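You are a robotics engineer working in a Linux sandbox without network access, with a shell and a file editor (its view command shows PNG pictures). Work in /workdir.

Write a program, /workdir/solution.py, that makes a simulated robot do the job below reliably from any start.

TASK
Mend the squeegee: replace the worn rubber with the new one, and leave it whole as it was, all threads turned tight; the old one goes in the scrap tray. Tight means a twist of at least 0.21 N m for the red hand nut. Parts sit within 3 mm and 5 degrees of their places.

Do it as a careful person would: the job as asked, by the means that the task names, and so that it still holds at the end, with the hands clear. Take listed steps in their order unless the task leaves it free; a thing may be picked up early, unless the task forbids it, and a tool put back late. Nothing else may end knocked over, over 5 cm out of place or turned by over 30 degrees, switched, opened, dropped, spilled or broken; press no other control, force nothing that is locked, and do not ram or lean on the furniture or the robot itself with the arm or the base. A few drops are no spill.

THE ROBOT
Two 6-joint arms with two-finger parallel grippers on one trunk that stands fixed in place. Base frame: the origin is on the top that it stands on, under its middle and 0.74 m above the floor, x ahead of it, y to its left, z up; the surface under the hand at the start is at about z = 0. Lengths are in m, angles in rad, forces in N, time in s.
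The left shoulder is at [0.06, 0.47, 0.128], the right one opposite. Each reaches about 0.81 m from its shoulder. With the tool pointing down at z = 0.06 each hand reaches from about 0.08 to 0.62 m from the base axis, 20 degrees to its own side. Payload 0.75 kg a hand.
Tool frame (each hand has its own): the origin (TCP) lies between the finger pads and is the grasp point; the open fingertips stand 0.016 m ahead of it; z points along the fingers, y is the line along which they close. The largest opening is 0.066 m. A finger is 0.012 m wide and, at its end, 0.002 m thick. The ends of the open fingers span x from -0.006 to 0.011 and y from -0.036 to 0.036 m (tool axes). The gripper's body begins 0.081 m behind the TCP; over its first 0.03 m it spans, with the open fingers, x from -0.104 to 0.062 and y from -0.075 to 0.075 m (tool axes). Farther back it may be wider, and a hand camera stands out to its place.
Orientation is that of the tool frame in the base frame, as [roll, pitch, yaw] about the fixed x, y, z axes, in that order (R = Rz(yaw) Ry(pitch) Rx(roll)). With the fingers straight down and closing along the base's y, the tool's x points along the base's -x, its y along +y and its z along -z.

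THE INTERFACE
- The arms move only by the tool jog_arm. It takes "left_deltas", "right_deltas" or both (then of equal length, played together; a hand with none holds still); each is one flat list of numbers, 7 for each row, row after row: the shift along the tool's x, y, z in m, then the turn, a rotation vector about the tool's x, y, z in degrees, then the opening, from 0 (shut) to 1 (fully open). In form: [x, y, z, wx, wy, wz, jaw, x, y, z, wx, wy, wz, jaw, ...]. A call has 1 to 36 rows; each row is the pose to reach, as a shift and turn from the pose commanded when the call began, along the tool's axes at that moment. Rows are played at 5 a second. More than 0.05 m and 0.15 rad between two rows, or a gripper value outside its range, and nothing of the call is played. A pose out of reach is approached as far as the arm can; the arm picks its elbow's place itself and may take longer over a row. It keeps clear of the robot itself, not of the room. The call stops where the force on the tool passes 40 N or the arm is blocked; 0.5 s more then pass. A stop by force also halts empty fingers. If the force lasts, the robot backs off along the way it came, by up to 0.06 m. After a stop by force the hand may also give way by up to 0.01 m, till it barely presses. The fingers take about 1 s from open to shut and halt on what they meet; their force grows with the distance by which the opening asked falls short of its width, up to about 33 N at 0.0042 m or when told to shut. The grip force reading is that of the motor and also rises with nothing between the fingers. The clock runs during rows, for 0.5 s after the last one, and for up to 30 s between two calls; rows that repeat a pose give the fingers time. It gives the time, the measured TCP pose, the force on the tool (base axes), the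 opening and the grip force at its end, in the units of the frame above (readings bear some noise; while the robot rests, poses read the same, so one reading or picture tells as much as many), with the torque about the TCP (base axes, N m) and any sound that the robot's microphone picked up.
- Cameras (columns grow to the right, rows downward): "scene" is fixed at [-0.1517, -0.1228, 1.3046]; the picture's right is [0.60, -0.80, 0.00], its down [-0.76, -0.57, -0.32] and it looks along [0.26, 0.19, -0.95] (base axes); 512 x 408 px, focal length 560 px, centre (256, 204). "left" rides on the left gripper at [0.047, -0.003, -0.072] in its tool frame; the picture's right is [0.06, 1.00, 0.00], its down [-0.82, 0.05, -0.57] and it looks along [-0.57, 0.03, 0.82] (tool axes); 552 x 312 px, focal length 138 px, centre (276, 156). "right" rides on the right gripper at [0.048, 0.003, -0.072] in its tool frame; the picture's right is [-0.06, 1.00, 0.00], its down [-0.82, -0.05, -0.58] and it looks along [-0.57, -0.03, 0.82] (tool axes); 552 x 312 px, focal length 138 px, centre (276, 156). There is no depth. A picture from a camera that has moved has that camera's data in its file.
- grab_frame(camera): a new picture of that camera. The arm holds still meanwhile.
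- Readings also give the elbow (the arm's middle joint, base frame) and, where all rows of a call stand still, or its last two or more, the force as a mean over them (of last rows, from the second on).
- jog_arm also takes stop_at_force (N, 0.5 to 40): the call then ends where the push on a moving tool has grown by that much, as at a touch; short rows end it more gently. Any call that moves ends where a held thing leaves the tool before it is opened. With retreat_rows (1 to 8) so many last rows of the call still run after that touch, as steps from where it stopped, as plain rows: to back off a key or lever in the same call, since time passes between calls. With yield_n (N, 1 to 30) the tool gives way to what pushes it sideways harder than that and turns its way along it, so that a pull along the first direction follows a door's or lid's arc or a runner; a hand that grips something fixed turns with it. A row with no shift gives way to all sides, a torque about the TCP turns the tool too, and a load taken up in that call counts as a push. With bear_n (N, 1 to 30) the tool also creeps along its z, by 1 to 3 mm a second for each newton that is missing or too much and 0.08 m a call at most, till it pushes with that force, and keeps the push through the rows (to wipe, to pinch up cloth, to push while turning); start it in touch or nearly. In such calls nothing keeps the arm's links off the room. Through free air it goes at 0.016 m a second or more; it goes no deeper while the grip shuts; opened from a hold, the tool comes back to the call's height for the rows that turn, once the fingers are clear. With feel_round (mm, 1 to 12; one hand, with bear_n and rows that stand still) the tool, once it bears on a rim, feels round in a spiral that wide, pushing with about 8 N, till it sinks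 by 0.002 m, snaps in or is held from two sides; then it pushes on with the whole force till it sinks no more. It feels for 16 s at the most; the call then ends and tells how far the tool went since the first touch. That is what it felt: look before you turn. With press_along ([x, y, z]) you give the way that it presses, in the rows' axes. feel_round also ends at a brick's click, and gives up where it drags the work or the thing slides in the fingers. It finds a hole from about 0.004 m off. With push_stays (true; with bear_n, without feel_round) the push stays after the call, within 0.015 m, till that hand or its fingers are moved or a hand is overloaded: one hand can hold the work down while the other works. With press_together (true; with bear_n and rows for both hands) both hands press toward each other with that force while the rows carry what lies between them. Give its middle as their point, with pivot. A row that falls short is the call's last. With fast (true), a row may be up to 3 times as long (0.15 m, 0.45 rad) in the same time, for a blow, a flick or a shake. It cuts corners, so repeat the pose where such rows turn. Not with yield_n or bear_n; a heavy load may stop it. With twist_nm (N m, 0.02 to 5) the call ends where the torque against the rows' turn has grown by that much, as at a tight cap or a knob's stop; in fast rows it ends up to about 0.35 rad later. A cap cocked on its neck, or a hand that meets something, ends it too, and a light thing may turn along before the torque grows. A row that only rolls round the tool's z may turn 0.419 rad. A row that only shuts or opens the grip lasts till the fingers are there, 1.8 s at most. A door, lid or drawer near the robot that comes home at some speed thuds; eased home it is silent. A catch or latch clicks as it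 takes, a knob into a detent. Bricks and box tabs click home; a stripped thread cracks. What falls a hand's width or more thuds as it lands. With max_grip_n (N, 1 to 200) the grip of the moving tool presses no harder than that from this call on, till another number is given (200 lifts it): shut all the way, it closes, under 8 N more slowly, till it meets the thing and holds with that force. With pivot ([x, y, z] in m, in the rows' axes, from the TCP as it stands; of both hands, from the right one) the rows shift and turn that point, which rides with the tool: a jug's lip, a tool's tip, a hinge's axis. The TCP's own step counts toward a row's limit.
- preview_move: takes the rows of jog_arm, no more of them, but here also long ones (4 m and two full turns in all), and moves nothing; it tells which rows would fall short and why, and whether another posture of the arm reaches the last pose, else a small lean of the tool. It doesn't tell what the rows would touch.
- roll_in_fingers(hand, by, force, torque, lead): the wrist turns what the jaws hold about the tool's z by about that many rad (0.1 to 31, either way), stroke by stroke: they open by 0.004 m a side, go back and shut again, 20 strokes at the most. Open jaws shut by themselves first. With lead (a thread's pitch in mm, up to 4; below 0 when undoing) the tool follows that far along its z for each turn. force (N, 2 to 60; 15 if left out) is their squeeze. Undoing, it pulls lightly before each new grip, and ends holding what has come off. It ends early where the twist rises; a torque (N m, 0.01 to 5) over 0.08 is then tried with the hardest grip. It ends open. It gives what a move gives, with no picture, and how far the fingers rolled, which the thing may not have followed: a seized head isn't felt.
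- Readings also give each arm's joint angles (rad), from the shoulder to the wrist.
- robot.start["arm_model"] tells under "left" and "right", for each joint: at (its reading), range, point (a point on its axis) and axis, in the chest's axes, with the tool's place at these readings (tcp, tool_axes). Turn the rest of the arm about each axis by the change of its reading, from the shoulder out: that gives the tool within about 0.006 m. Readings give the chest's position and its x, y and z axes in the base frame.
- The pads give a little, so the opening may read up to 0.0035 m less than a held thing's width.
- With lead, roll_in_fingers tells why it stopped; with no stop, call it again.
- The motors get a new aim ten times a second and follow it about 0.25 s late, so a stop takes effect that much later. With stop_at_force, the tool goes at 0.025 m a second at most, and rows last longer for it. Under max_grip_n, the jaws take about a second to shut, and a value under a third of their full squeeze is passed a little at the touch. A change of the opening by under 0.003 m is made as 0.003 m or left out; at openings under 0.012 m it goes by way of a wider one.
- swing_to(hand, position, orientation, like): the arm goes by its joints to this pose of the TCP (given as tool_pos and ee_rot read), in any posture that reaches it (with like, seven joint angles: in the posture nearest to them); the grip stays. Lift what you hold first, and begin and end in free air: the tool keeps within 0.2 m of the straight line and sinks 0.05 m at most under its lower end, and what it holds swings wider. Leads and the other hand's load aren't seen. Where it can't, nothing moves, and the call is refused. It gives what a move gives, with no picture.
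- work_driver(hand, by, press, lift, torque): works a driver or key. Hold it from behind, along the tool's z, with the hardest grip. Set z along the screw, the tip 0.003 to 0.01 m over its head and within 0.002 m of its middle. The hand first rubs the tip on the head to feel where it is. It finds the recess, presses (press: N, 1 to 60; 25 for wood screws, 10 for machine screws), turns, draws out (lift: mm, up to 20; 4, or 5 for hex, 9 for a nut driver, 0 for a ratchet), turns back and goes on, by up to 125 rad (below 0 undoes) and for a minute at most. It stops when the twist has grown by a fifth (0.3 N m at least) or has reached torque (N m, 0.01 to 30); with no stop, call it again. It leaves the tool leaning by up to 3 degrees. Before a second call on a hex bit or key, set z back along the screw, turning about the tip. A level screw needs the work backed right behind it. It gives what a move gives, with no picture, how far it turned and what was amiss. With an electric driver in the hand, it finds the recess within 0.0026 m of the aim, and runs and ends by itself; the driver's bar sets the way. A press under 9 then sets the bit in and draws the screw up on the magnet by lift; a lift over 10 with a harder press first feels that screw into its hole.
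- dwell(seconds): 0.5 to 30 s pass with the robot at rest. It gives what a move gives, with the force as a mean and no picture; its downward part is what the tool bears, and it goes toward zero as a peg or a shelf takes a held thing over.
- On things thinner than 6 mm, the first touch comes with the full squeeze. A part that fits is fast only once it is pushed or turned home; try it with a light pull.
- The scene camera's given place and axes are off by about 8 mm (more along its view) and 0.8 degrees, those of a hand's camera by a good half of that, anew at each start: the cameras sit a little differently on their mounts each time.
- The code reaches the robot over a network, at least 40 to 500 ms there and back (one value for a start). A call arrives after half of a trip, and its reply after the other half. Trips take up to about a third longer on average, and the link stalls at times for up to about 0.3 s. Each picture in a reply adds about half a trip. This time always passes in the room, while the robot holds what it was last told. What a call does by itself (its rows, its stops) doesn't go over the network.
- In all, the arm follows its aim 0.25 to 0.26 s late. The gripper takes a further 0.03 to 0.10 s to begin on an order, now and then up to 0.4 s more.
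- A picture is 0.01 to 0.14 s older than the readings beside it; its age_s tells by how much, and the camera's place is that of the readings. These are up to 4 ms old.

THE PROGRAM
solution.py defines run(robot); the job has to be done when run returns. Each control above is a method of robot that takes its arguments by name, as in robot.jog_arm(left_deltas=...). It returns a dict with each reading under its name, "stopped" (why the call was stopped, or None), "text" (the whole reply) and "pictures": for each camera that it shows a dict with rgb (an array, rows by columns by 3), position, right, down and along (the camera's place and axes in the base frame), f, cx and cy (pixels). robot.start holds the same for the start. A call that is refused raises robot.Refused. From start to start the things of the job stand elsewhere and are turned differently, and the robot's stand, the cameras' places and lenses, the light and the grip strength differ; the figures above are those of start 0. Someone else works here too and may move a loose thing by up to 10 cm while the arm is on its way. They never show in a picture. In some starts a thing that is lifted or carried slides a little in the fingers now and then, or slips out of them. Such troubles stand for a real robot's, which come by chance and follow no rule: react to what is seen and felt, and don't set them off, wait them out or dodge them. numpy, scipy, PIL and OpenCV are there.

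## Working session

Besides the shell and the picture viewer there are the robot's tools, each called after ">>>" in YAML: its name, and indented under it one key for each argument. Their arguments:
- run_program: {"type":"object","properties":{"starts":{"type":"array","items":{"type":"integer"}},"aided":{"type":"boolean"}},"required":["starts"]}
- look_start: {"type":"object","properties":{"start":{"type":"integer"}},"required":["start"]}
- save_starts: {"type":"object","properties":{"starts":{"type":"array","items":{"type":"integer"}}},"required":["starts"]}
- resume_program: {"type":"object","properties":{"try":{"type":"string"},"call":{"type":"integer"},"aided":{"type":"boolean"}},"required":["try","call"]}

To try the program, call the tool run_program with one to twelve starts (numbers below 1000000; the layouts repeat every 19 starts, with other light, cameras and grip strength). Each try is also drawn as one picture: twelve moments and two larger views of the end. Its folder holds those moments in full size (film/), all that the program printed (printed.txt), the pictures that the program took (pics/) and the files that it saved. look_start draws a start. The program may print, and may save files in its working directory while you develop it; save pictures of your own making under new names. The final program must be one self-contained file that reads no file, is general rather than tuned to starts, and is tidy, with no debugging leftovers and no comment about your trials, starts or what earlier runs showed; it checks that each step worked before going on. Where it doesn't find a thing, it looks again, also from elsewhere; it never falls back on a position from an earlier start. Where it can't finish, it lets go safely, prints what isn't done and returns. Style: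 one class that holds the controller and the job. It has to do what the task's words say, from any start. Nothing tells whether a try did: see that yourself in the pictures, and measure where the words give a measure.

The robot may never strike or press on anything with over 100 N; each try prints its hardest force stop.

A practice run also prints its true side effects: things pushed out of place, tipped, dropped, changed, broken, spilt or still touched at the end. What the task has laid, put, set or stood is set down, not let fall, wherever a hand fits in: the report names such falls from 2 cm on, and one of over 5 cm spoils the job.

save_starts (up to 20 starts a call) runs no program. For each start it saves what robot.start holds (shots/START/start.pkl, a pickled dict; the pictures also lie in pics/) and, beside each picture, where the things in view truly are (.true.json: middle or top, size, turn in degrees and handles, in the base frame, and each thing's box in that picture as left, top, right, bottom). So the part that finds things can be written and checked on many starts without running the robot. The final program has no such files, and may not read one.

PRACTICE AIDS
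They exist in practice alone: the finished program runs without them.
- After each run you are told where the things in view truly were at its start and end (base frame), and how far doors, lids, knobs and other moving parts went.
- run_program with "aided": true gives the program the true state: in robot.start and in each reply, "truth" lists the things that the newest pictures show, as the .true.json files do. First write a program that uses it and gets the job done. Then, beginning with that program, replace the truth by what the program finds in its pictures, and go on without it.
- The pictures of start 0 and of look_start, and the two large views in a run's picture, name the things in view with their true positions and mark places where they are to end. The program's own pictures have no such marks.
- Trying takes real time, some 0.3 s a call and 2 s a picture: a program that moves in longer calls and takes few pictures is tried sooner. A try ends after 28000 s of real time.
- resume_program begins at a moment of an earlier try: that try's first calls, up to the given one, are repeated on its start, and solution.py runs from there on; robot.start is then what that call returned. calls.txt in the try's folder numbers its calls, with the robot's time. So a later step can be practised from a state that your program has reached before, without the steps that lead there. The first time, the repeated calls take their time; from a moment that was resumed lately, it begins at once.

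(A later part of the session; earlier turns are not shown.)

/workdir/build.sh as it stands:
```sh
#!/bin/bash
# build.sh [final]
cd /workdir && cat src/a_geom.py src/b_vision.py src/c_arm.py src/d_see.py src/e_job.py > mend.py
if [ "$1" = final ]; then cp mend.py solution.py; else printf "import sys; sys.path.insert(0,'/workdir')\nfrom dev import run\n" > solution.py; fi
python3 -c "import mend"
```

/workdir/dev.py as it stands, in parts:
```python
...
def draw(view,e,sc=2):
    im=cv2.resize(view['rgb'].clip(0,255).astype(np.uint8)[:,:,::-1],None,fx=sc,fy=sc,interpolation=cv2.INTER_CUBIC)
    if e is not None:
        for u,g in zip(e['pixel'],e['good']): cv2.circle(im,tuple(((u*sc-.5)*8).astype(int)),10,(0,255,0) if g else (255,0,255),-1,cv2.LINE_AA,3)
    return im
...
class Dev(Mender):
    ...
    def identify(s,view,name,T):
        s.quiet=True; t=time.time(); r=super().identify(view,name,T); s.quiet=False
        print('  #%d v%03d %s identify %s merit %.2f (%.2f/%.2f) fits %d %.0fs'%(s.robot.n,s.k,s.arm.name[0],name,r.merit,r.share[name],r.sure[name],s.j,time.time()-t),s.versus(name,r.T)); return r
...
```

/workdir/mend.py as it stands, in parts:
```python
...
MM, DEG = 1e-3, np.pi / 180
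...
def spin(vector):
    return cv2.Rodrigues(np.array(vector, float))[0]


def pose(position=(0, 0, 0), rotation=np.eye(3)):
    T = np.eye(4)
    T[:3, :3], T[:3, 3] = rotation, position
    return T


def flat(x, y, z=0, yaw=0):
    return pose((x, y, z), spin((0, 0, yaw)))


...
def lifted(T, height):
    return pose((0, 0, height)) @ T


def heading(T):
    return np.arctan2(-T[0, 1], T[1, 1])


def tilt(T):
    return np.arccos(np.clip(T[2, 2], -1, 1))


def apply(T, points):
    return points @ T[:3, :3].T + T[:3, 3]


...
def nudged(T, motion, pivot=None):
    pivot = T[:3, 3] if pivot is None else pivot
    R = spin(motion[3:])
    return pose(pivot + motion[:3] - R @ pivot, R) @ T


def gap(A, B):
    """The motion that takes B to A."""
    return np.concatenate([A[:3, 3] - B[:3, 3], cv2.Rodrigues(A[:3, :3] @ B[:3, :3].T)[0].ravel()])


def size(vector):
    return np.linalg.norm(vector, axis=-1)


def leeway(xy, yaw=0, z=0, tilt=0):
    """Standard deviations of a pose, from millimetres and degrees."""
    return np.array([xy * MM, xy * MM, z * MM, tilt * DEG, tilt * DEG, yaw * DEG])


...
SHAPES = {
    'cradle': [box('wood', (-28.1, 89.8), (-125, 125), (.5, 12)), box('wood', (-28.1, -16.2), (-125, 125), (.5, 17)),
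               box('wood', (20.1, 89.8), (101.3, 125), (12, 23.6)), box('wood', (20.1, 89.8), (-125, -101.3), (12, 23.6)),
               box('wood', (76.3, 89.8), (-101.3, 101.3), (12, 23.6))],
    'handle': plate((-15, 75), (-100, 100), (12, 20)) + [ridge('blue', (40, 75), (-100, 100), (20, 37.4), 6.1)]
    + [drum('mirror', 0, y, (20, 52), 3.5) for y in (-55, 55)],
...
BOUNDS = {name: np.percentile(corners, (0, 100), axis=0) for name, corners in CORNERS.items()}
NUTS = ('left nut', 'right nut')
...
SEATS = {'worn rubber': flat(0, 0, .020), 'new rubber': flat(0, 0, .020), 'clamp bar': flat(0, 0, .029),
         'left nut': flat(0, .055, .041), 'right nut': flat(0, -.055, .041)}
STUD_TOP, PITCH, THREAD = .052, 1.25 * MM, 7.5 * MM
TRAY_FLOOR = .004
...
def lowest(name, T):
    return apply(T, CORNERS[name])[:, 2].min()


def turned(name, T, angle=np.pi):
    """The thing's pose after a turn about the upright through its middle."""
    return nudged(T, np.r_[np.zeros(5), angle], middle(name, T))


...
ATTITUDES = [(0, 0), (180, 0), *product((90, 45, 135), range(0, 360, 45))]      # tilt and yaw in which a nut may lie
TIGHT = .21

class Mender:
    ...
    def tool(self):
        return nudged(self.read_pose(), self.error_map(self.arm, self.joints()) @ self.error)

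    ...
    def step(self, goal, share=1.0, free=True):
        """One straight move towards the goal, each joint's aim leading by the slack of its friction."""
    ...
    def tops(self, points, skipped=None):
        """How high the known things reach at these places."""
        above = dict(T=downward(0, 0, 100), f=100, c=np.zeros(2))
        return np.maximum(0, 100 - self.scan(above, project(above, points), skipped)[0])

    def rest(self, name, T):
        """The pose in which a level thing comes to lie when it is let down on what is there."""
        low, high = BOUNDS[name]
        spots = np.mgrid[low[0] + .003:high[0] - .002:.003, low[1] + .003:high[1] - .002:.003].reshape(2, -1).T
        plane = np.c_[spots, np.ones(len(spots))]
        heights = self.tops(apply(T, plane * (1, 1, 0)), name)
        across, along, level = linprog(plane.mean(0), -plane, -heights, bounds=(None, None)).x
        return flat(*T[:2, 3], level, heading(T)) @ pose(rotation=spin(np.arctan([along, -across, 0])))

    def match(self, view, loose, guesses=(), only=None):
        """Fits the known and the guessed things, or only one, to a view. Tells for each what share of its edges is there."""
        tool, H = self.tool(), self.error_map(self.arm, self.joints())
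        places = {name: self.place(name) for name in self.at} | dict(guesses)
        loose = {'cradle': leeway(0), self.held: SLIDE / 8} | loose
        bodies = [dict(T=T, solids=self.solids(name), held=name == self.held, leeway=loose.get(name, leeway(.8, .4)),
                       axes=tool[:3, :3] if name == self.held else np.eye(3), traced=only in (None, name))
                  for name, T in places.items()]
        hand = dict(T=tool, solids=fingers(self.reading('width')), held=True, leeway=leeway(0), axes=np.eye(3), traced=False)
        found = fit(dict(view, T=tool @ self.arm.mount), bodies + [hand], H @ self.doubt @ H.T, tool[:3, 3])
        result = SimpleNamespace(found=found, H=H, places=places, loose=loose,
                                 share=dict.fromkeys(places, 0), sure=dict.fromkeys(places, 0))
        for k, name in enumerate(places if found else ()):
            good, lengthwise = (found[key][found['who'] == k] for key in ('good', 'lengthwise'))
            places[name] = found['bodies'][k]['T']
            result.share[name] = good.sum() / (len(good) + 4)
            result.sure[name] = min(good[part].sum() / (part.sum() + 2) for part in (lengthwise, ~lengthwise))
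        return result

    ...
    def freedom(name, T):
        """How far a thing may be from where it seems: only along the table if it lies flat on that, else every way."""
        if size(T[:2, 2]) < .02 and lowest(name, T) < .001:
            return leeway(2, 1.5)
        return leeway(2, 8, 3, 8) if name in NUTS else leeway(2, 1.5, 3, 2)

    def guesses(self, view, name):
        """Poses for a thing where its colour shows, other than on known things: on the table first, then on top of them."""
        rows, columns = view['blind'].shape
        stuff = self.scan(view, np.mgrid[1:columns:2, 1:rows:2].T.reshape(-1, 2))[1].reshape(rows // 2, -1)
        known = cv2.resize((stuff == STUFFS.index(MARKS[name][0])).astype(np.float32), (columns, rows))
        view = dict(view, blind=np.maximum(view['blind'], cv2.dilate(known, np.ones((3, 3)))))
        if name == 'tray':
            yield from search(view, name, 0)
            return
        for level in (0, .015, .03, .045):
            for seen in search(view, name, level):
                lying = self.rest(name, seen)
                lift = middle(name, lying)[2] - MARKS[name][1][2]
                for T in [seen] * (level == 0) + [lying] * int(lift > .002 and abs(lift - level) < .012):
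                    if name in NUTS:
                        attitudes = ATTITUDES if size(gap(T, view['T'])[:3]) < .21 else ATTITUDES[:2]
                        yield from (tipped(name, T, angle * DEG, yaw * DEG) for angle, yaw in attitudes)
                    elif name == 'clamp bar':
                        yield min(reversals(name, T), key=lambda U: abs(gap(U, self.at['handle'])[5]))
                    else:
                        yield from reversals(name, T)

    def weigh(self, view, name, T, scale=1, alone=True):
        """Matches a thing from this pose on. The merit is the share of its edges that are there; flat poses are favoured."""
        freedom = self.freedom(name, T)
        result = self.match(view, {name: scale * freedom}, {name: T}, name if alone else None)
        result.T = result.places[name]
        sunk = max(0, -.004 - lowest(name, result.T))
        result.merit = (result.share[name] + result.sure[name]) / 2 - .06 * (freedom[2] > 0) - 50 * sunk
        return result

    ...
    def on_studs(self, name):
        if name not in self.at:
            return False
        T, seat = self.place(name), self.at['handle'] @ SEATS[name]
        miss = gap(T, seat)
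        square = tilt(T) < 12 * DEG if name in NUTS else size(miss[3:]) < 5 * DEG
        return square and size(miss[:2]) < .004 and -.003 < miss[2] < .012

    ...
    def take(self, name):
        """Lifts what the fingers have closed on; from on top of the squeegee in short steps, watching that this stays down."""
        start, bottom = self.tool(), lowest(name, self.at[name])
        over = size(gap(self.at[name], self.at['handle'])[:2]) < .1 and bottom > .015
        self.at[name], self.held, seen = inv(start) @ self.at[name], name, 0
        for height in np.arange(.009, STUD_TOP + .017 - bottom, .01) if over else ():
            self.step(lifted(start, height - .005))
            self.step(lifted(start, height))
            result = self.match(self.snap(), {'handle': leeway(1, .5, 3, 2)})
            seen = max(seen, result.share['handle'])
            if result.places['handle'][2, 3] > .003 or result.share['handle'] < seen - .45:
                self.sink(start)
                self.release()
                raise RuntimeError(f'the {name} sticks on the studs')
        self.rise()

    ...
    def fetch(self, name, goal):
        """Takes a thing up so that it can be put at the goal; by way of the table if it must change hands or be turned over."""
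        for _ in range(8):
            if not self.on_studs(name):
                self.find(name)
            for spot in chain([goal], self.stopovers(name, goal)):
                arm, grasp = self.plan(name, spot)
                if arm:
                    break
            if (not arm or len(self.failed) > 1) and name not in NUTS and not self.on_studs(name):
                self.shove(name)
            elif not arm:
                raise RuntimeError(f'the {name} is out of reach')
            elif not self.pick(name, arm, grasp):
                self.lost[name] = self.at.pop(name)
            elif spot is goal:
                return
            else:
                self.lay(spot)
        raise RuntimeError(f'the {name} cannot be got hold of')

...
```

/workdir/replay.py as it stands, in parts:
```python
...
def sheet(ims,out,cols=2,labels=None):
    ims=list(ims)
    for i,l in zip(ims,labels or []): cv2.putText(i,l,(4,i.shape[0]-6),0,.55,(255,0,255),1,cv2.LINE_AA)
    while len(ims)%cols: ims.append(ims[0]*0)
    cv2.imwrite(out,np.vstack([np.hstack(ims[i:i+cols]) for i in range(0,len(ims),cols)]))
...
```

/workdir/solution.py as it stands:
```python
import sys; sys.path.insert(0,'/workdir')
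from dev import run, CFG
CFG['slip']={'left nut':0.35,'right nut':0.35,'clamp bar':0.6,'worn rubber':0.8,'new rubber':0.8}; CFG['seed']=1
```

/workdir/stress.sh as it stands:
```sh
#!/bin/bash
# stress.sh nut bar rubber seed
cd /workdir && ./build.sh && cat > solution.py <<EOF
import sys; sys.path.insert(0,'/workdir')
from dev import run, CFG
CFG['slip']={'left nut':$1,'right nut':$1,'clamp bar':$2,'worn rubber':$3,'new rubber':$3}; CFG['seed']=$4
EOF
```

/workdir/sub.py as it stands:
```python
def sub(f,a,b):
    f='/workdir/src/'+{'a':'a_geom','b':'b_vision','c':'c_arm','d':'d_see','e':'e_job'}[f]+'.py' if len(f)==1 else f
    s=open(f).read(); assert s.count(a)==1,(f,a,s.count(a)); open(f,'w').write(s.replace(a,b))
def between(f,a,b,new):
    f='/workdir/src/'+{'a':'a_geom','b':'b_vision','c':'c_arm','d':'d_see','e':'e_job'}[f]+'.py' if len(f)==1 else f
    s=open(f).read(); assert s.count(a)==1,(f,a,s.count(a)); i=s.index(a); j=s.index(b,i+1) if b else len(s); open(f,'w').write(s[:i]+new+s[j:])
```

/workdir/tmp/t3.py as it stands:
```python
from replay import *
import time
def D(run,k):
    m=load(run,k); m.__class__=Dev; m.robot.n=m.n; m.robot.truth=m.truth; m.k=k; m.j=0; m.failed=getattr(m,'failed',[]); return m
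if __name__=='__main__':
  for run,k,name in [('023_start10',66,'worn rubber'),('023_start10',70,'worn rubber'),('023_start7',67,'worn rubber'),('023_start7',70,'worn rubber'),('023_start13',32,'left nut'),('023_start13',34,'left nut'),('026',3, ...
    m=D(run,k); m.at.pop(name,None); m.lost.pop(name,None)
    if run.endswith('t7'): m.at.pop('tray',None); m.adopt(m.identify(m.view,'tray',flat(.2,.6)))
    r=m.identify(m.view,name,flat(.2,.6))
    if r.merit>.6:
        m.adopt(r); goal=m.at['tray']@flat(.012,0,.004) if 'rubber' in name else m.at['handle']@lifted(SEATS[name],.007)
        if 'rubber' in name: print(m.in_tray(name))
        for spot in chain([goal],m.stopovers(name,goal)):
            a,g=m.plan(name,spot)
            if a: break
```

View /workdir/tmp/v.png

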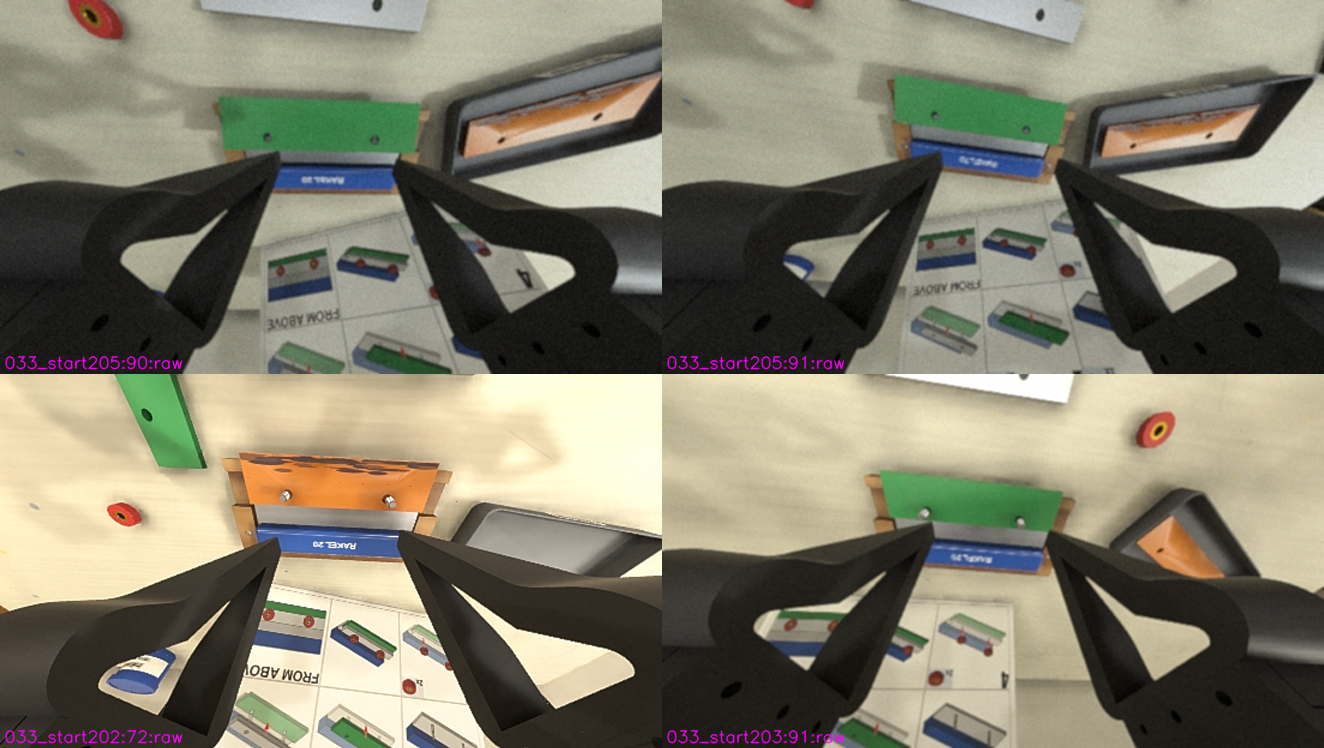

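```bash
cd /workdir && python3 - <<'EOF'
from sub import *
sub('a', '''def leeway(xy, yaw=0, z=0, tilt=0):
    """Standard deviations of a pose, from millimetres and degrees."""
    return np.array([xy * MM, xy * MM, z * MM, tilt * DEG, tilt * DEG, yaw * DEG])
''', '''def leeway(xy, yaw=0, z=0, tilt=0, roll=0):
    """Standard deviations of a pose, from millimetres and degrees. A long thing may also roll about its length."""
    return np.array([xy * MM, xy * MM, z * MM, tilt * DEG, (tilt + roll) * DEG, yaw * DEG])
''')
sub('a', '''def turned(name, T''', '''@cache
def footprint(name):
    """Points all over a thing's underside."""
    low, high = BOUNDS[name]
    return np.mgrid[low[0] + .003:high[0] - .002:.003, low[1] + .003:high[1] - .002:.003, 0:1].reshape(3, -1).T


def turned(name, T''')
between('d', '''        low, high = BOUNDS[name]
        spots = np.mgrid''', '''        across, along, level''', '''        plane, heights = footprint(name) + (0, 0, 1), self.tops(apply(T, footprint(name)), name)
''')
sub('d', "axes=tool[:3, :3] if name == self.held else np.eye(3), traced=only in (None, name))",
         "axes=tool[:3, :3] if name == self.held else spin((0, 0, heading(T))), traced=only in (None, name))")
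between('d', '''        """How far a thing may be from where it seems''', '''    def guesses''', '''        """How far a thing may be from where it seems: only sideways if it lies flat on the table or its seat, else every way."""
        if size(T[:2, 2]) < .02 and (lowest(name, T) < .001 or abs(T[2, 3] - SEATS[name][2, 3]) < .0002):
            return leeway(2, 1.5)
        return leeway(2, 8, 3, 8) if name in NUTS else leeway(2, 1.5, 3, 2, 3)

''')
sub('d', '''            return
        for level in (0, .015, .03, .045):
''', '''            return
        seat = self.at['handle'] @ SEATS[name]
        if size(gap(seat, view['T'])[:2]) < .2:
            yield from (seat @ pose((0, 0, lift), spin((0, -lean * DEG, 0))) for lift, lean in HANGS[name in NUTS])
        for level in (0, .015, .03, .045):
''')
sub('c', '''TIGHT = .21''', '''HANGS = [(0, 0), (.012, 15), (.024, 15), (.024, 0)], [(.007, 0)]      # height and lean of a long part, or a nut, on the studs
TIGHT = .21''')
sub('d', '''        sunk = max(0, -.004 - lowest(name, result.T))
        result.merit = (result.share[name] + result.sure[name]) / 2 - .06 * (freedom[2] > 0) - 50 * sunk
''', '''        top = apply(result.T, footprint(name)[::7] + (0, 0, BOUNDS[name][1, 2] / 2))
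        buried = 2 * max(0, np.mean(self.tops(top, name) > top[:, 2] + .003) - .2) + 50 * max(0, -.004 - lowest(name, result.T))
        result.merit = (result.share[name] + result.sure[name]) / 2 - .06 * (freedom[2] > 0) - buried
''')
EOF
./build.sh; cat > tmp/t4.py <<'EOF'
import sys; sys.path.insert(0,'/workdir'); sys.path.insert(0,'/workdir/tmp')
from t3 import *
for a in sys.argv[1:]:
    run,k,name=a.split(':'); name=[x for x in SHAPES if x.startswith(name)][0]
    m=D(run,int(k)); T=m.lost.get(name,m.at.get(name,flat(.2,.6))); m.at.pop(name,None); print(a,end=' ')
    r=m.identify(m.view,name,T)
EOF
python3 tmp/t4.py 033_start205:{90,91,92}:new 033_start202:{72,73,74,75}:worn 033_start203:{91,92,93}:new 033_start204:{69,70,71,72}:worn 028_start7:{113,114,115}:worn 028_start1:{118,119}:new
```

```text
033_start205:90:new   #412 v090 l identify new rubber merit 0.87 (0.96/0.91) fits 3 1s [265.1   2.9  46.3] yaw -1 tilt 21 | true [267.  -2.  46.] yaw 0 tilt 21
033_start205:91:new   #414 v091 l identify new rubber merit 0.88 (0.95/0.92) fits 6 1s [265.4   2.8  45.2] yaw -1 tilt 18 | true [267.  -2.  46.] yaw 0 tilt 21
033_start205:92:new   #416 v092 l identify new rubber merit 0.85 (0.94/0.87) fits 16 5s [265.4   3.3  45.6] yaw -1 tilt 21 | true [267.  -2.  46.] yaw 0 tilt 21
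033_start202:72:worn   #308 v072 r identify worn rubber merit 0.94 (0.94/0.94) fits 4 1s [267.1 -96.7  24.5] yaw -0 tilt 0 | true [269. -99.  25.] yaw 0 tilt 0
033_start202:73:worn   #310 v073 r identify worn rubber merit 0.94 (0.94/0.93) fits 4 1s [267.3 -96.8  24.5] yaw -0 tilt 0 | true [269. -99.  25.] yaw 0 tilt 0
033_start202:74:worn   #312 v074 r identify worn rubber merit 0.91 (0.94/0.88) fits 4 1s [267.2 -96.7  24.5] yaw -0 tilt 0 | true [269. -99.  25.] yaw 0 tilt 0
033_start202:75:worn   #314 v075 r identify worn rubber merit 0.91 (0.92/0.91) fits 4 1s [267.1 -96.9  24.5] yaw -0 tilt 0 | true [269. -99.  25.] yaw 0 tilt 0
033_start203:91:new   #414 v091 l identify new rubber merit 0.94 (0.95/0.93) fits 4 1s [273.6  -0.2  24.5] yaw 0 tilt 0 | true [267.   0.  25.] yaw 0 tilt 0
033_start203:92:new   #418 v092 r identify new rubber merit 0.94 (0.96/0.93) fits 4 1s [273.7  -0.1  24.5] yaw 0 tilt 0 | true [267.   0.  25.] yaw 0 tilt 0
033_start203:93:new   #420 v093 r identify new rubber merit 0.94 (0.96/0.93) fits 4 1s [273.5  -0.2  24.5] yaw 0 tilt 0 | true [267.   0.  25.] yaw 0 tilt 0
033_start204:69:worn   #290 v069 r identify worn rubber merit 0.72 (0.74/0.69) fits 16 6s [265.  -96.3  24.5] yaw -1 tilt 0 | true [268. -99.  25.] yaw 0 tilt 0
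033_start204:70:worn   #292 v070 r identify worn rubber merit 0.80 (0.82/0.79) fits 21 6s [265.  -96.7  24.5] yaw -1 tilt 0 | true [268. -99.  25.] yaw 0 tilt 0
033_start204:71:worn   #294 v071 r identify worn rubber merit 0.84 (0.86/0.83) fits 14 6s [265.3 -96.5  24.5] yaw -1 tilt 0 | true [268. -99.  25.] yaw 0 tilt 0
033_start204:72:worn   #296 v072 r identify worn rubber merit 0.85 (0.86/0.84) fits 19 7s [265.3 -96.5  24.5] yaw -1 tilt 0 | true [268. -99.  25.] yaw 0 tilt 0
028_start7:113:worn   #476 v113 r identify worn rubber merit 0.77 (0.84/0.82) fits 3 1s [233.  -96.1  13.7] yaw -1 tilt 27 | true [235. -97.  14.] yaw 0 tilt 24
028_start7:114:worn   #481 v114 l identify worn rubber merit 0.68 (0.69/0.67) fits 19 7s [ 284.  -102.8   24.5] yaw -0 tilt 0 | true [235. -97.  14.] yaw 0 tilt 24
028_start7:115:worn   #485 v115 l identify worn rubber merit 0.29 (0.39/0.30) fits 13 6s [267.2 -98.7  28.4] yaw 3 tilt 19 | true [235. -97.  14.] yaw 0 tilt 24
028_start1:118:new   #529 v118 r identify new rubber merit 0.85 (0.91/0.91) fits 3 1s [182.9 -45.   15. ] yaw -1 tilt 24 | true [185. -42.  15.] yaw -2 tilt 22
028_start1:119:new   #531 v119 r identify new rubber merit 0.90 (0.96/0.95) fits 3 1s [182.8 -45.   15. ] yaw -1 tilt 23 | true [185. -42.  15.] yaw -2 tilt 22
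```

```bash
cd /workdir && cat > tmp/t5.py <<'EOF'
import sys; sys.path.insert(0,'/workdir'); sys.path.insert(0,'/workdir/tmp')
from t3 import *
ims=[];L=[]
for a in sys.argv[2:]:
    run,k,name=a.split(':'); name=[x for x in SHAPES if x.startswith(name)][0]
    m=D(run,int(k)); T=m.lost.get(name,m.at.get(name,flat(.2,.6))); m.at.pop(name,None); print(a,end=' ')
    r=m.identify(m.view,name,T); ims+=[draw(m.view,None,float(sys.argv[1])),draw(m.view,r.found,float(sys.argv[1]))]; L+=[a,'']
sheet(ims,'/workdir/tmp/v.png',2,L)
EOF
python3 tmp/t5.py 1.4 028_start7:{114,115}:worn 033_start204:69:worn
```

```text
028_start7:114:worn   #481 v114 l identify worn rubber merit 0.66 (0.69/0.64) fits 20 8s [ 284.  -102.8   24.5] yaw -0 tilt 0 | true [235. -97.  14.] yaw 0 tilt 24
028_start7:115:worn   #485 v115 l identify worn rubber merit 0.43 (0.62/0.30) fits 12 5s [ 238.6 -109.     4.5] yaw 1 tilt 0 | true [235. -97.  14.] yaw 0 tilt 24
033_start204:69:worn   #290 v069 r identify worn rubber merit 0.71 (0.73/0.68) fits 16 6s [264.9 -96.3  24.5] yaw -0 tilt 0 | true [268. -99.  25.] yaw 0 tilt 0
```

View /workdir/tmp/v.png

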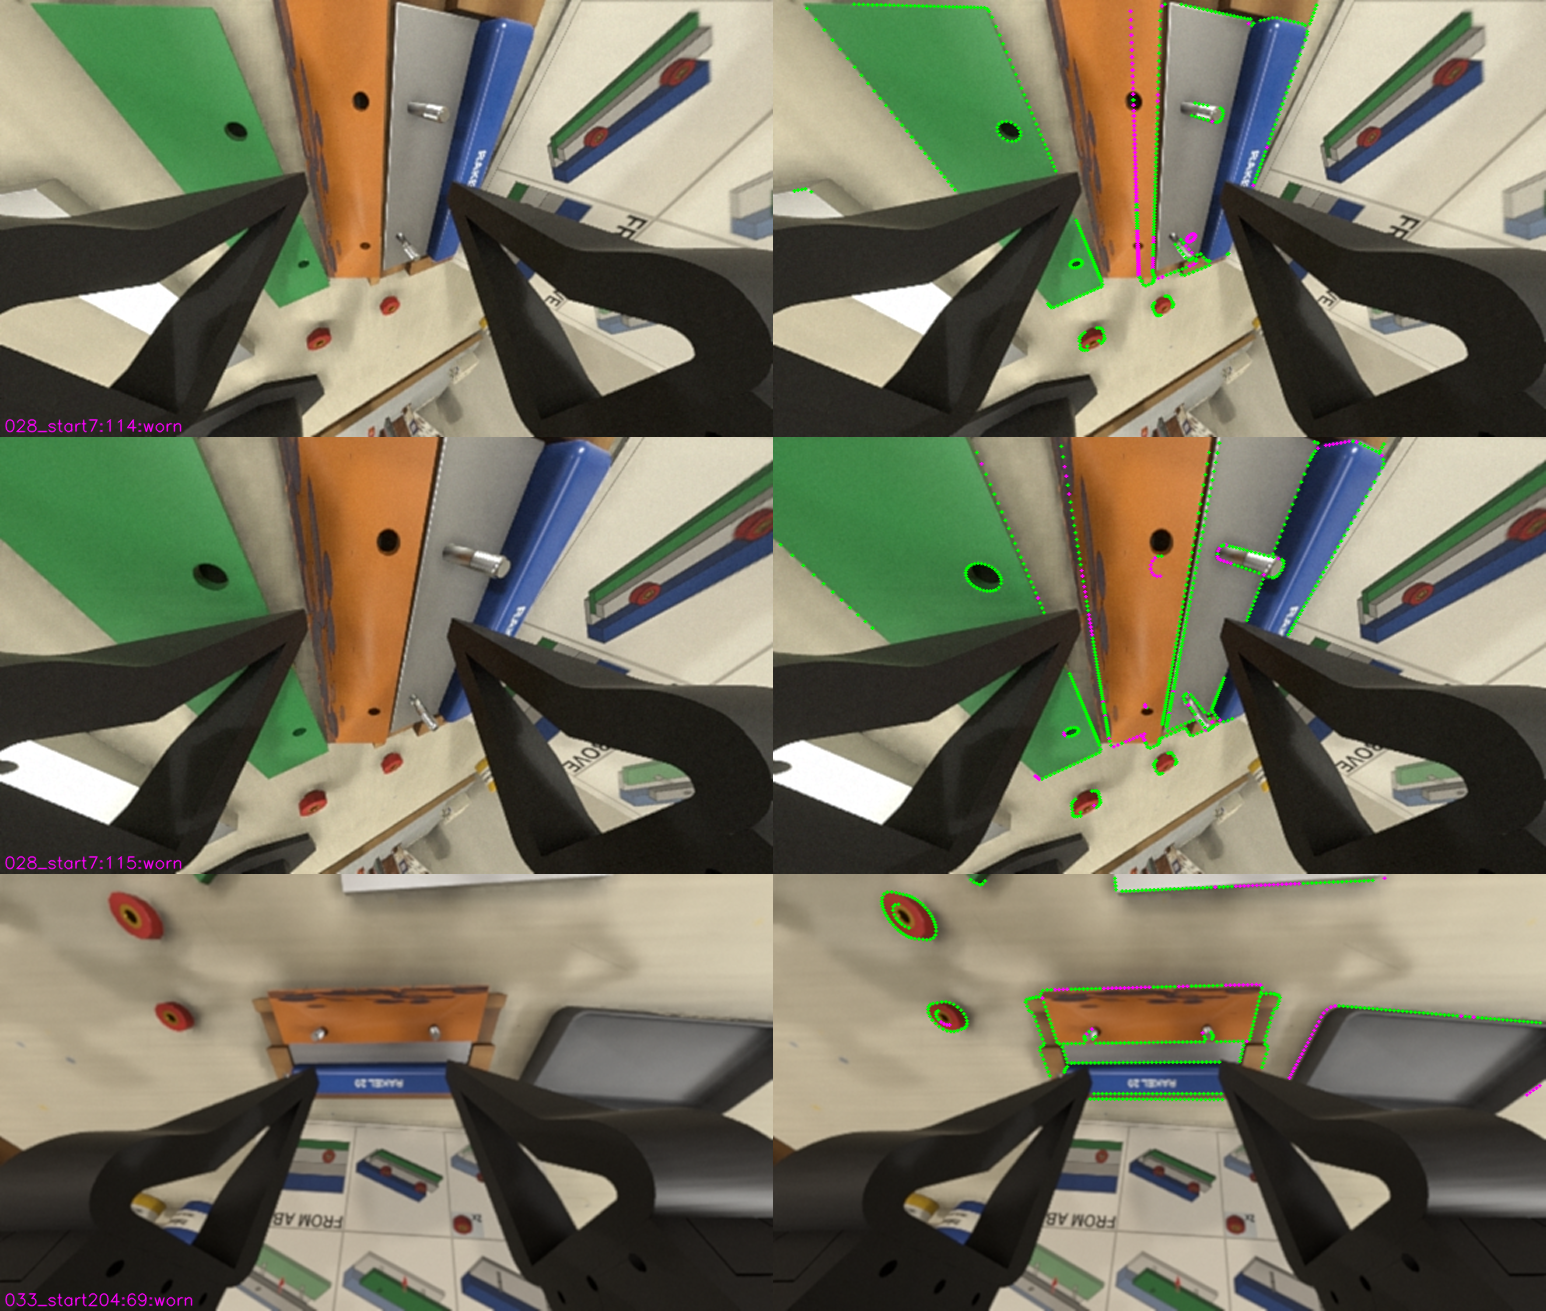

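```bash
cd /workdir && python3 - <<'EOF'
from sub import *
between('d', '''        """How far a thing may be from where it seems''', '''    def guesses''', '''        """How far a thing may be from where it seems: only sideways if it lies flat on the table or its seat."""
        if size(T[:2, 2]) < .02 and lowest(name, T) < .001:
            return leeway(2, 1.5)
        if size(T[:2, 2]) < .02 and abs(T[2, 3] - SEATS[name][2, 3]) < .0002:
            return leeway(.7, .4)
        return leeway(2, 8, 3, 8) if name in NUTS else leeway(2, 1.5, 3, 2, 3)

''')
sub('a', '''STUD_TOP, PITCH, THREAD''', '''HOLES = np.array([(0, .055, .005), (0, -.055, .005)])
STUD_TOP, PITCH, THREAD''')
between('e', '''        """Lifts what the fingers have closed on''', '''            self.step(lifted(start, height - .005))''', '''        """Lifts what the fingers have closed on; off the studs level and in short steps, watching that the handle stays."""
        start, T = self.tool(), self.at[name]
        self.at[name], self.held, seen = inv(start) @ T, name, 0
        holes, studs = apply(T, HOLES), apply(self.at['handle'], HOLES)
        if name not in NUTS and tilt(T) > 3 * DEG and size((holes[:, None] - studs)[..., :2]).min() < .006:
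            start = nudged(start, np.r_[0, 0, 0, np.cross(T[:3, 2], (0, 0, 1))], holes[holes[:, 2].argmax()])
        bottom = lowest(name, start @ self.at[name])
        over = size(gap(T, self.at['handle'])[:2]) < .1 and bottom > .015
        for height in np.arange(.009, STUD_TOP + .017 - bottom, .01) if over else ():
''')
sub('e', '''        if not self.on_studs(name):
            seat = lifted(SEATS[name], THREAD''', '''        if not self.on_studs(name) or (name not in NUTS and self.height(name) > .002):
            seat = lifted(SEATS[name], THREAD''')
EOF
./stress.sh 0.35 0.6 0.8 1; python3 tmp/t4.py 033_start205:{90,91}:new 033_start202:{72,73}:worn 033_start204:{69,70}:worn 028_start7:{113,114,115}:worn
```

```text
033_start205:90:new   #412 v090 l identify new rubber merit 0.87 (0.96/0.91) fits 3 1s [265.1   2.9  46.3] yaw -1 tilt 21 | true [267.  -2.  46.] yaw 0 tilt 21
033_start205:91:new   #414 v091 l identify new rubber merit 0.86 (0.95/0.89) fits 5 1s [265.4   2.7  45.5] yaw -1 tilt 20 | true [267.  -2.  46.] yaw 0 tilt 21
033_start202:72:worn   #308 v072 r identify worn rubber merit 0.91 (0.91/0.90) fits 4 1s [267.  -96.7  24.5] yaw -0 tilt 0 | true [269. -99.  25.] yaw 0 tilt 0
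033_start202:73:worn   #310 v073 r identify worn rubber merit 0.92 (0.93/0.92) fits 4 1s [267.1 -96.8  24.5] yaw -0 tilt 0 | true [269. -99.  25.] yaw 0 tilt 0
033_start204:69:worn   #290 v069 r identify worn rubber merit 0.73 (0.76/0.69) fits 16 4s [264.9 -96.8  24.5] yaw -0 tilt 0 | true [268. -99.  25.] yaw 0 tilt 0
033_start204:70:worn   #292 v070 r identify worn rubber merit 0.81 (0.83/0.80) fits 21 5s [265.1 -97.   24.5] yaw -1 tilt 0 | true [268. -99.  25.] yaw 0 tilt 0
028_start7:113:worn   #476 v113 r identify worn rubber merit 0.75 (0.83/0.80) fits 3 1s [233.  -96.1  13.7] yaw -1 tilt 27 | true [235. -97.  14.] yaw 0 tilt 24
028_start7:114:worn   #481 v114 l identify worn rubber merit 0.47 (0.64/0.41) fits 18 5s [239.6 -98.4   4.5] yaw 3 tilt 0 | true [235. -97.  14.] yaw 0 tilt 24
028_start7:115:worn   #485 v115 l identify worn rubber merit 0.40 (0.64/0.42) fits 13 5s [ 237.7 -111.3    9.5] yaw -180 tilt 25 | true [235. -97.  14.] yaw 0 tilt 24
```

>>> run_program:
  starts: [202,203,204,205,206,207,208,209]
  aided: true

```text
start 202: the program ran to its end; ended at 1547 s after 787 calls; force stops 0; side effects: none; picture: runs/034_start202/film.png
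truly, at the start (base frame, m): new rubber middle [0.164, -0.279, 0.005], turned -180.0 degrees; clamp bar middle [0.28, -0.1, 0.035], turned -90.0 degrees; red hand nut middle [0.28, -0.045, 0.049], turned -90.0 degrees; red hand nut middle [0.28, -0.155, 0.049], turned -90.0 degrees; worn rubber middle [0.268, -0.1, 0.025], turned -90.0 degrees; scrap tray top [0.35, 0.194, 0.004], turned -96.0 degrees; scrap tray middle [0.35, 0.194, 0.015], turned -96.0 degrees; squeegee handle middle [0.31, -0.1, 0.032], turned -90.0 degrees; leaflet middle [0.571, -0.05, 0.133], turned -102.0 degrees
truly, at the end (base frame, m): new rubber middle [0.268, -0.099, 0.024], turned -91.0 degrees; clamp bar middle [0.281, -0.098, 0.035], turned -91.0 degrees; red hand nut middle [0.281, -0.044, 0.049], turned -93.0 degrees; red hand nut middle [0.28, -0.154, 0.049], turned 45.0 degrees; worn rubber middle [0.35, 0.196, 0.009], turned -97.0 degrees; scrap tray top [0.35, 0.195, 0.004], turned -96.0 degrees; scrap tray middle [0.35, 0.195, 0.015], turned -96.0 degrees; squeegee handle middle [0.31, -0.099, 0.032], turned -91.0 degrees
The squeegee is mended.
injected {'left nut': 1, 'worn rubber': 1, 'new rubber': 1, 'clamp bar': 1} twists ['0.41', '0.37'] slips 5

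start 203: the program ran to its end; ended at 1058 s after 560 calls; force stops 1, the hardest at 41 N; side effects: sq rubber on the floor; picture: runs/034_start203/film.png
truly, at the start (base frame, m): new rubber middle [0.265, -0.263, 0.005], turned -47.0 degrees; clamp bar middle [0.28, 0.0, 0.035], turned -90.0 degrees; red hand nut middle [0.28, 0.055, 0.049], turned -90.0 degrees; red hand nut middle [0.28, -0.055, 0.049], turned -90.0 degrees; worn rubber middle [0.268, 0.0, 0.025], turned -90.0 degrees; scrap tray top [0.325, 0.341, 0.004], turned -117.0 degrees; squeegee handle middle [0.31, 0.0, 0.032], turned -90.0 degrees; leaflet middle [0.558, -0.124, 0.133], turned -89.0 degrees; scrap tray middle [0.325, 0.341, 0.015], turned -117.0 degrees
truly, at the end (base frame, m): clamp bar middle [0.153, -0.017, 0.006], turned -88.0 degrees; red hand nut middle [0.176, 0.18, 0.008], turned -114.0 degrees; red hand nut middle [0.071, -0.196, 0.008], turned -166.0 degrees; worn rubber middle [0.325, 0.342, 0.009], turned 62.0 degrees; scrap tray top [0.326, 0.34, 0.004], turned -117.0 degrees; scrap tray middle [0.326, 0.34, 0.015], turned -117.0 degrees; leaflet middle [0.558, -0.124, 0.133], turned -89.0 degrees; squeegee handle middle [0.302, -0.001, 0.04], turned -84.0 degrees
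TROUBLE put on new rubber: stopped in row 2 (right hand): the force on the tool passed its limit at 41 N (the 
TROUBLE put on new rubber: a pose is beyond the joints
TROUBLE put on new rubber: the new rubber is nowhere to be seen
TROUBLE put on new rubber: a pose is beyond the joints
TROUBLE put on new rubber: a pose is beyond the joints
TROUBLE put on new rubber: a pose is beyond the joints
TROUBLE put on new rubber: the new rubber is nowhere to be seen
TROUBLE put on new rubber: a pose is beyond the joints
TROUBLE put on new rubber: a pose is beyond the joints
Not done: put on new rubber, put on clamp bar, put on left nut, put on right nut.
injected {'right nut': 1, 'clamp bar': 1, 'new rubber': 1} twists [] slips 3

start 204: the program ran to its end; ended at 1235 s after 773 calls; force stops 0; side effects: none; picture: runs/034_start204/film.png
truly, at the start (base frame, m): new rubber middle [0.069, -0.261, 0.005], turned -152.0 degrees; clamp bar middle [0.28, -0.1, 0.035], turned -90.0 degrees; red hand nut middle [0.28, -0.045, 0.049], turned -90.0 degrees; red hand nut middle [0.28, -0.155, 0.049], turned -90.0 degrees; worn rubber middle [0.268, -0.1, 0.025], turned -90.0 degrees; scrap tray top [0.329, 0.204, 0.004], turned -95.0 degrees; squeegee handle middle [0.31, -0.1, 0.032], turned -90.0 degrees; leaflet middle [0.529, -0.081, 0.133], turned -94.0 degrees; scrap tray middle [0.329, 0.204, 0.015], turned -95.0 degrees
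truly, at the end (base frame, m): new rubber middle [0.268, -0.1, 0.024], turned -91.0 degrees; clamp bar middle [0.281, -0.099, 0.035], turned -91.0 degrees; red hand nut middle [0.281, -0.045, 0.049], turned -35.0 degrees; red hand nut middle [0.279, -0.155, 0.049], turned 94.0 degrees; worn rubber middle [0.33, 0.204, 0.009], turned 85.0 degrees; scrap tray top [0.33, 0.203, 0.004], turned -95.0 degrees; scrap tray middle [0.33, 0.203, 0.015], turned -95.0 degrees; squeegee handle middle [0.31, -0.1, 0.032], turned -91.0 degrees; leaflet middle [0.529, -0.081, 0.133], turned -94.0 degrees
The squeegee is mended.
injected {'clamp bar': 1, 'left nut': 1} twists ['0.37', '0.40'] slips 4

start 205: the program ran to its end; ended at 1323 s after 820 calls; force stops 0; side effects: none; picture: runs/034_start205/film.png
truly, at the start (base frame, m): new rubber middle [0.394, -0.336, 0.005], turned -22.0 degrees; clamp bar middle [0.28, 0.0, 0.035], turned -90.0 degrees; red hand nut middle [0.28, 0.055, 0.049], turned -90.0 degrees; red hand nut middle [0.28, -0.055, 0.049], turned -90.0 degrees; worn rubber middle [0.268, 0.0, 0.025], turned -90.0 degrees; scrap tray top [0.257, 0.283, 0.004], turned -72.0 degrees; squeegee handle middle [0.31, 0.0, 0.032], turned -90.0 degrees; leaflet middle [0.538, 0.103, 0.133], turned -70.0 degrees; scrap tray middle [0.257, 0.283, 0.015], turned -72.0 degrees
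truly, at the end (base frame, m): new rubber middle [0.269, 0.002, 0.024], turned -91.0 degrees; clamp bar middle [0.281, 0.002, 0.035], turned -91.0 degrees; red hand nut middle [0.281, 0.056, 0.049], turned -12.0 degrees; red hand nut middle [0.279, -0.054, 0.049], turned -81.0 degrees; worn rubber middle [0.274, 0.282, 0.009], turned -82.0 degrees; scrap tray top [0.274, 0.281, 0.004], turned -82.0 degrees; scrap tray middle [0.274, 0.281, 0.015], turned -82.0 degrees; leaflet middle [0.538, 0.103, 0.133], turned -70.0 degrees; squeegee handle middle [0.31, 0.001, 0.032], turned -91.0 degrees
TROUBLE scrap worn rubber: the tray is not where it was
The squeegee is mended.
injected {'worn rubber': 1, 'new rubber': 1, 'right nut': 1} twists ['0.41', '0.39'] slips 3

start 206: the program ran to its end; ended at 1318 s after 805 calls; force stops 0; side effects: none; picture: runs/034_start206/film.png
truly, at the start (base frame, m): new rubber middle [0.223, -0.274, 0.005], turned -132.0 degrees; clamp bar middle [0.23, 0.05, 0.035], turned -90.0 degrees; red hand nut middle [0.23, 0.105, 0.049], turned -90.0 degrees; red hand nut middle [0.23, -0.005, 0.049], turned -90.0 degrees; worn rubber middle [0.218, 0.05, 0.025], turned -90.0 degrees; scrap tray top [0.253, 0.386, 0.004], turned -116.0 degrees; squeegee handle middle [0.26, 0.05, 0.032], turned -90.0 degrees; leaflet middle [0.503, -0.042, 0.133], turned -106.0 degrees; scrap tray middle [0.253, 0.386, 0.015], turned -116.0 degrees
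truly, at the end (base frame, m): new rubber middle [0.219, 0.052, 0.024], turned -91.0 degrees; clamp bar middle [0.23, 0.05, 0.035], turned -91.0 degrees; red hand nut middle [0.231, 0.106, 0.049], turned -49.0 degrees; red hand nut middle [0.23, -0.004, 0.049], turned 118.0 degrees; worn rubber middle [0.253, 0.386, 0.009], turned 64.0 degrees; scrap tray top [0.253, 0.386, 0.004], turned -116.0 degrees; scrap tray middle [0.253, 0.386, 0.015], turned -116.0 degrees; squeegee handle middle [0.26, 0.051, 0.032], turned -91.0 degrees; leaflet middle [0.503, -0.042, 0.133], turned -106.0 degrees; blue ink tub middle [0.68, -0.41, 0.04], turned -78.0 degrees; yellow ink tub middle [0.65, -0.54, 0.04], turned -110.0 degrees
The squeegee is mended.
injected {'clamp bar': 1, 'new rubber': 1, 'left nut': 1} twists ['0.50', '0.44'] slips 2

start 207: the program ran to its end; ended at 629 s after 357 calls; force stops 0; side effects: none; picture: runs/034_start207/film.png
truly, at the start (base frame, m): new rubber middle [0.36, -0.32, 0.005], turned -8.0 degrees; clamp bar middle [0.23, -0.05, 0.035], turned -90.0 degrees; red hand nut middle [0.23, 0.005, 0.049], turned -90.0 degrees; red hand nut middle [0.23, -0.105, 0.049], turned -90.0 degrees; worn rubber middle [0.218, -0.05, 0.025], turned -90.0 degrees; scrap tray top [0.266, 0.261, 0.004], turned -84.0 degrees; squeegee handle middle [0.26, -0.05, 0.032], turned -90.0 degrees; leaflet middle [0.528, 0.03, 0.133], turned -88.0 degrees; scrap tray middle [0.266, 0.261, 0.015], turned -84.0 degrees
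truly, at the end (base frame, m): new rubber middle [0.36, -0.32, 0.005], turned -8.0 degrees; clamp bar middle [0.23, -0.049, 0.035], turned -90.0 degrees; red hand nut middle [0.05, -0.031, 0.015], turned 23.0 degrees; red hand nut middle [0.23, -0.104, 0.049], turned -90.0 degrees; worn rubber middle [0.218, -0.049, 0.025], turned -90.0 degrees; scrap tray top [0.266, 0.261, 0.004], turned -84.0 degrees; scrap tray middle [0.266, 0.261, 0.015], turned -84.0 degrees; squeegee handle middle [0.26, -0.049, 0.032], turned -90.0 degrees
TROUBLE take off left nut: the fingers met something beside the left nut
TROUBLE take off left nut: the fingers met something beside the left nut
TROUBLE take off left nut: the fingers met something beside the left nut
TROUBLE take off left nut: the fingers met something beside the left nut
TROUBLE take off left nut: the fingers met something beside the left nut
TROUBLE take off left nut: the fingers met something beside the left nut
TROUBLE take off left nut: the fingers met something beside the left nut
TROUBLE take off left nut: the fingers met something beside the left nut
TROUBLE take off left nut: the fingers met something beside the left nut
Not done: take off left nut, take off right nut, take off clamp bar, scrap worn rubber, put on new rubber, put
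injected {'left nut': 1} twists [] slips 1

start 208: the program ran to its end; ended at 1394 s after 796 calls; force stops 0; side effects: none; picture: runs/034_start208/film.png
truly, at the start (base frame, m): new rubber middle [0.18, -0.298, 0.005], turned -119.0 degrees; clamp bar middle [0.28, 0.0, 0.035], turned -90.0 degrees; red hand nut middle [0.28, 0.055, 0.049], turned -90.0 degrees; red hand nut middle [0.28, -0.055, 0.049], turned -90.0 degrees; worn rubber middle [0.268, 0.0, 0.025], turned -90.0 degrees; scrap tray top [0.262, 0.316, 0.004], turned -112.0 degrees; squeegee handle middle [0.31, 0.0, 0.032], turned -90.0 degrees; scrap tray middle [0.262, 0.316, 0.015], turned -112.0 degrees; leaflet middle [0.588, -0.031, 0.133], turned -105.0 degrees
truly, at the end (base frame, m): new rubber middle [0.269, 0.001, 0.024], turned -91.0 degrees; clamp bar middle [0.28, 0.001, 0.035], turned -91.0 degrees; red hand nut middle [0.281, 0.056, 0.049], turned -93.0 degrees; red hand nut middle [0.28, -0.054, 0.049], turned 79.0 degrees; worn rubber middle [0.261, 0.318, 0.009], turned -113.0 degrees; scrap tray top [0.262, 0.317, 0.004], turned -112.0 degrees; scrap tray middle [0.262, 0.317, 0.015], turned -112.0 degrees; squeegee handle middle [0.31, 0.0, 0.032], turned -90.0 degrees
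TROUBLE put on clamp bar: the fingers met something beside the clamp bar
The squeegee is mended.
injected {'clamp bar': 1, 'worn rubber': 1, 'new rubber': 1} twists ['0.47', '0.42'] slips 5

start 209: the program ran to its end; ended at 1128 s after 629 calls; force stops 0; side effects: none; picture: runs/034_start209/film.png
truly, at the start (base frame, m): new rubber middle [0.221, -0.138, 0.005], turned -168.0 degrees; clamp bar middle [0.23, 0.1, 0.035], turned -90.0 degrees; red hand nut middle [0.23, 0.155, 0.049], turned -90.0 degrees; red hand nut middle [0.23, 0.045, 0.049], turned -90.0 degrees; worn rubber middle [0.218, 0.1, 0.025], turned -90.0 degrees; scrap tray top [0.238, 0.424, 0.004], turned -93.0 degrees; squeegee handle middle [0.26, 0.1, 0.032], turned -90.0 degrees; leaflet middle [0.571, 0.057, 0.133], turned -86.0 degrees; scrap tray middle [0.238, 0.424, 0.015], turned -93.0 degrees
truly, at the end (base frame, m): new rubber middle [0.22, 0.099, 0.024], turned -90.0 degrees; clamp bar middle [0.231, 0.099, 0.035], turned -91.0 degrees; red hand nut middle [0.231, 0.154, 0.049], turned 5.0 degrees; red hand nut middle [0.231, 0.044, 0.049], turned -49.0 degrees; worn rubber middle [0.238, 0.424, 0.009], turned -93.0 degrees; scrap tray top [0.239, 0.424, 0.004], turned -93.0 degrees; scrap tray middle [0.239, 0.424, 0.015], turned -93.0 degrees; squeegee handle middle [0.261, 0.099, 0.032], turned -90.0 degrees; yellow ink tub middle [0.65, -0.49, 0.04], turned -110.0 degrees
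The squeegee is mended.
injected {'clamp bar': 1} twists ['0.39', '0.42'] slips 1
```

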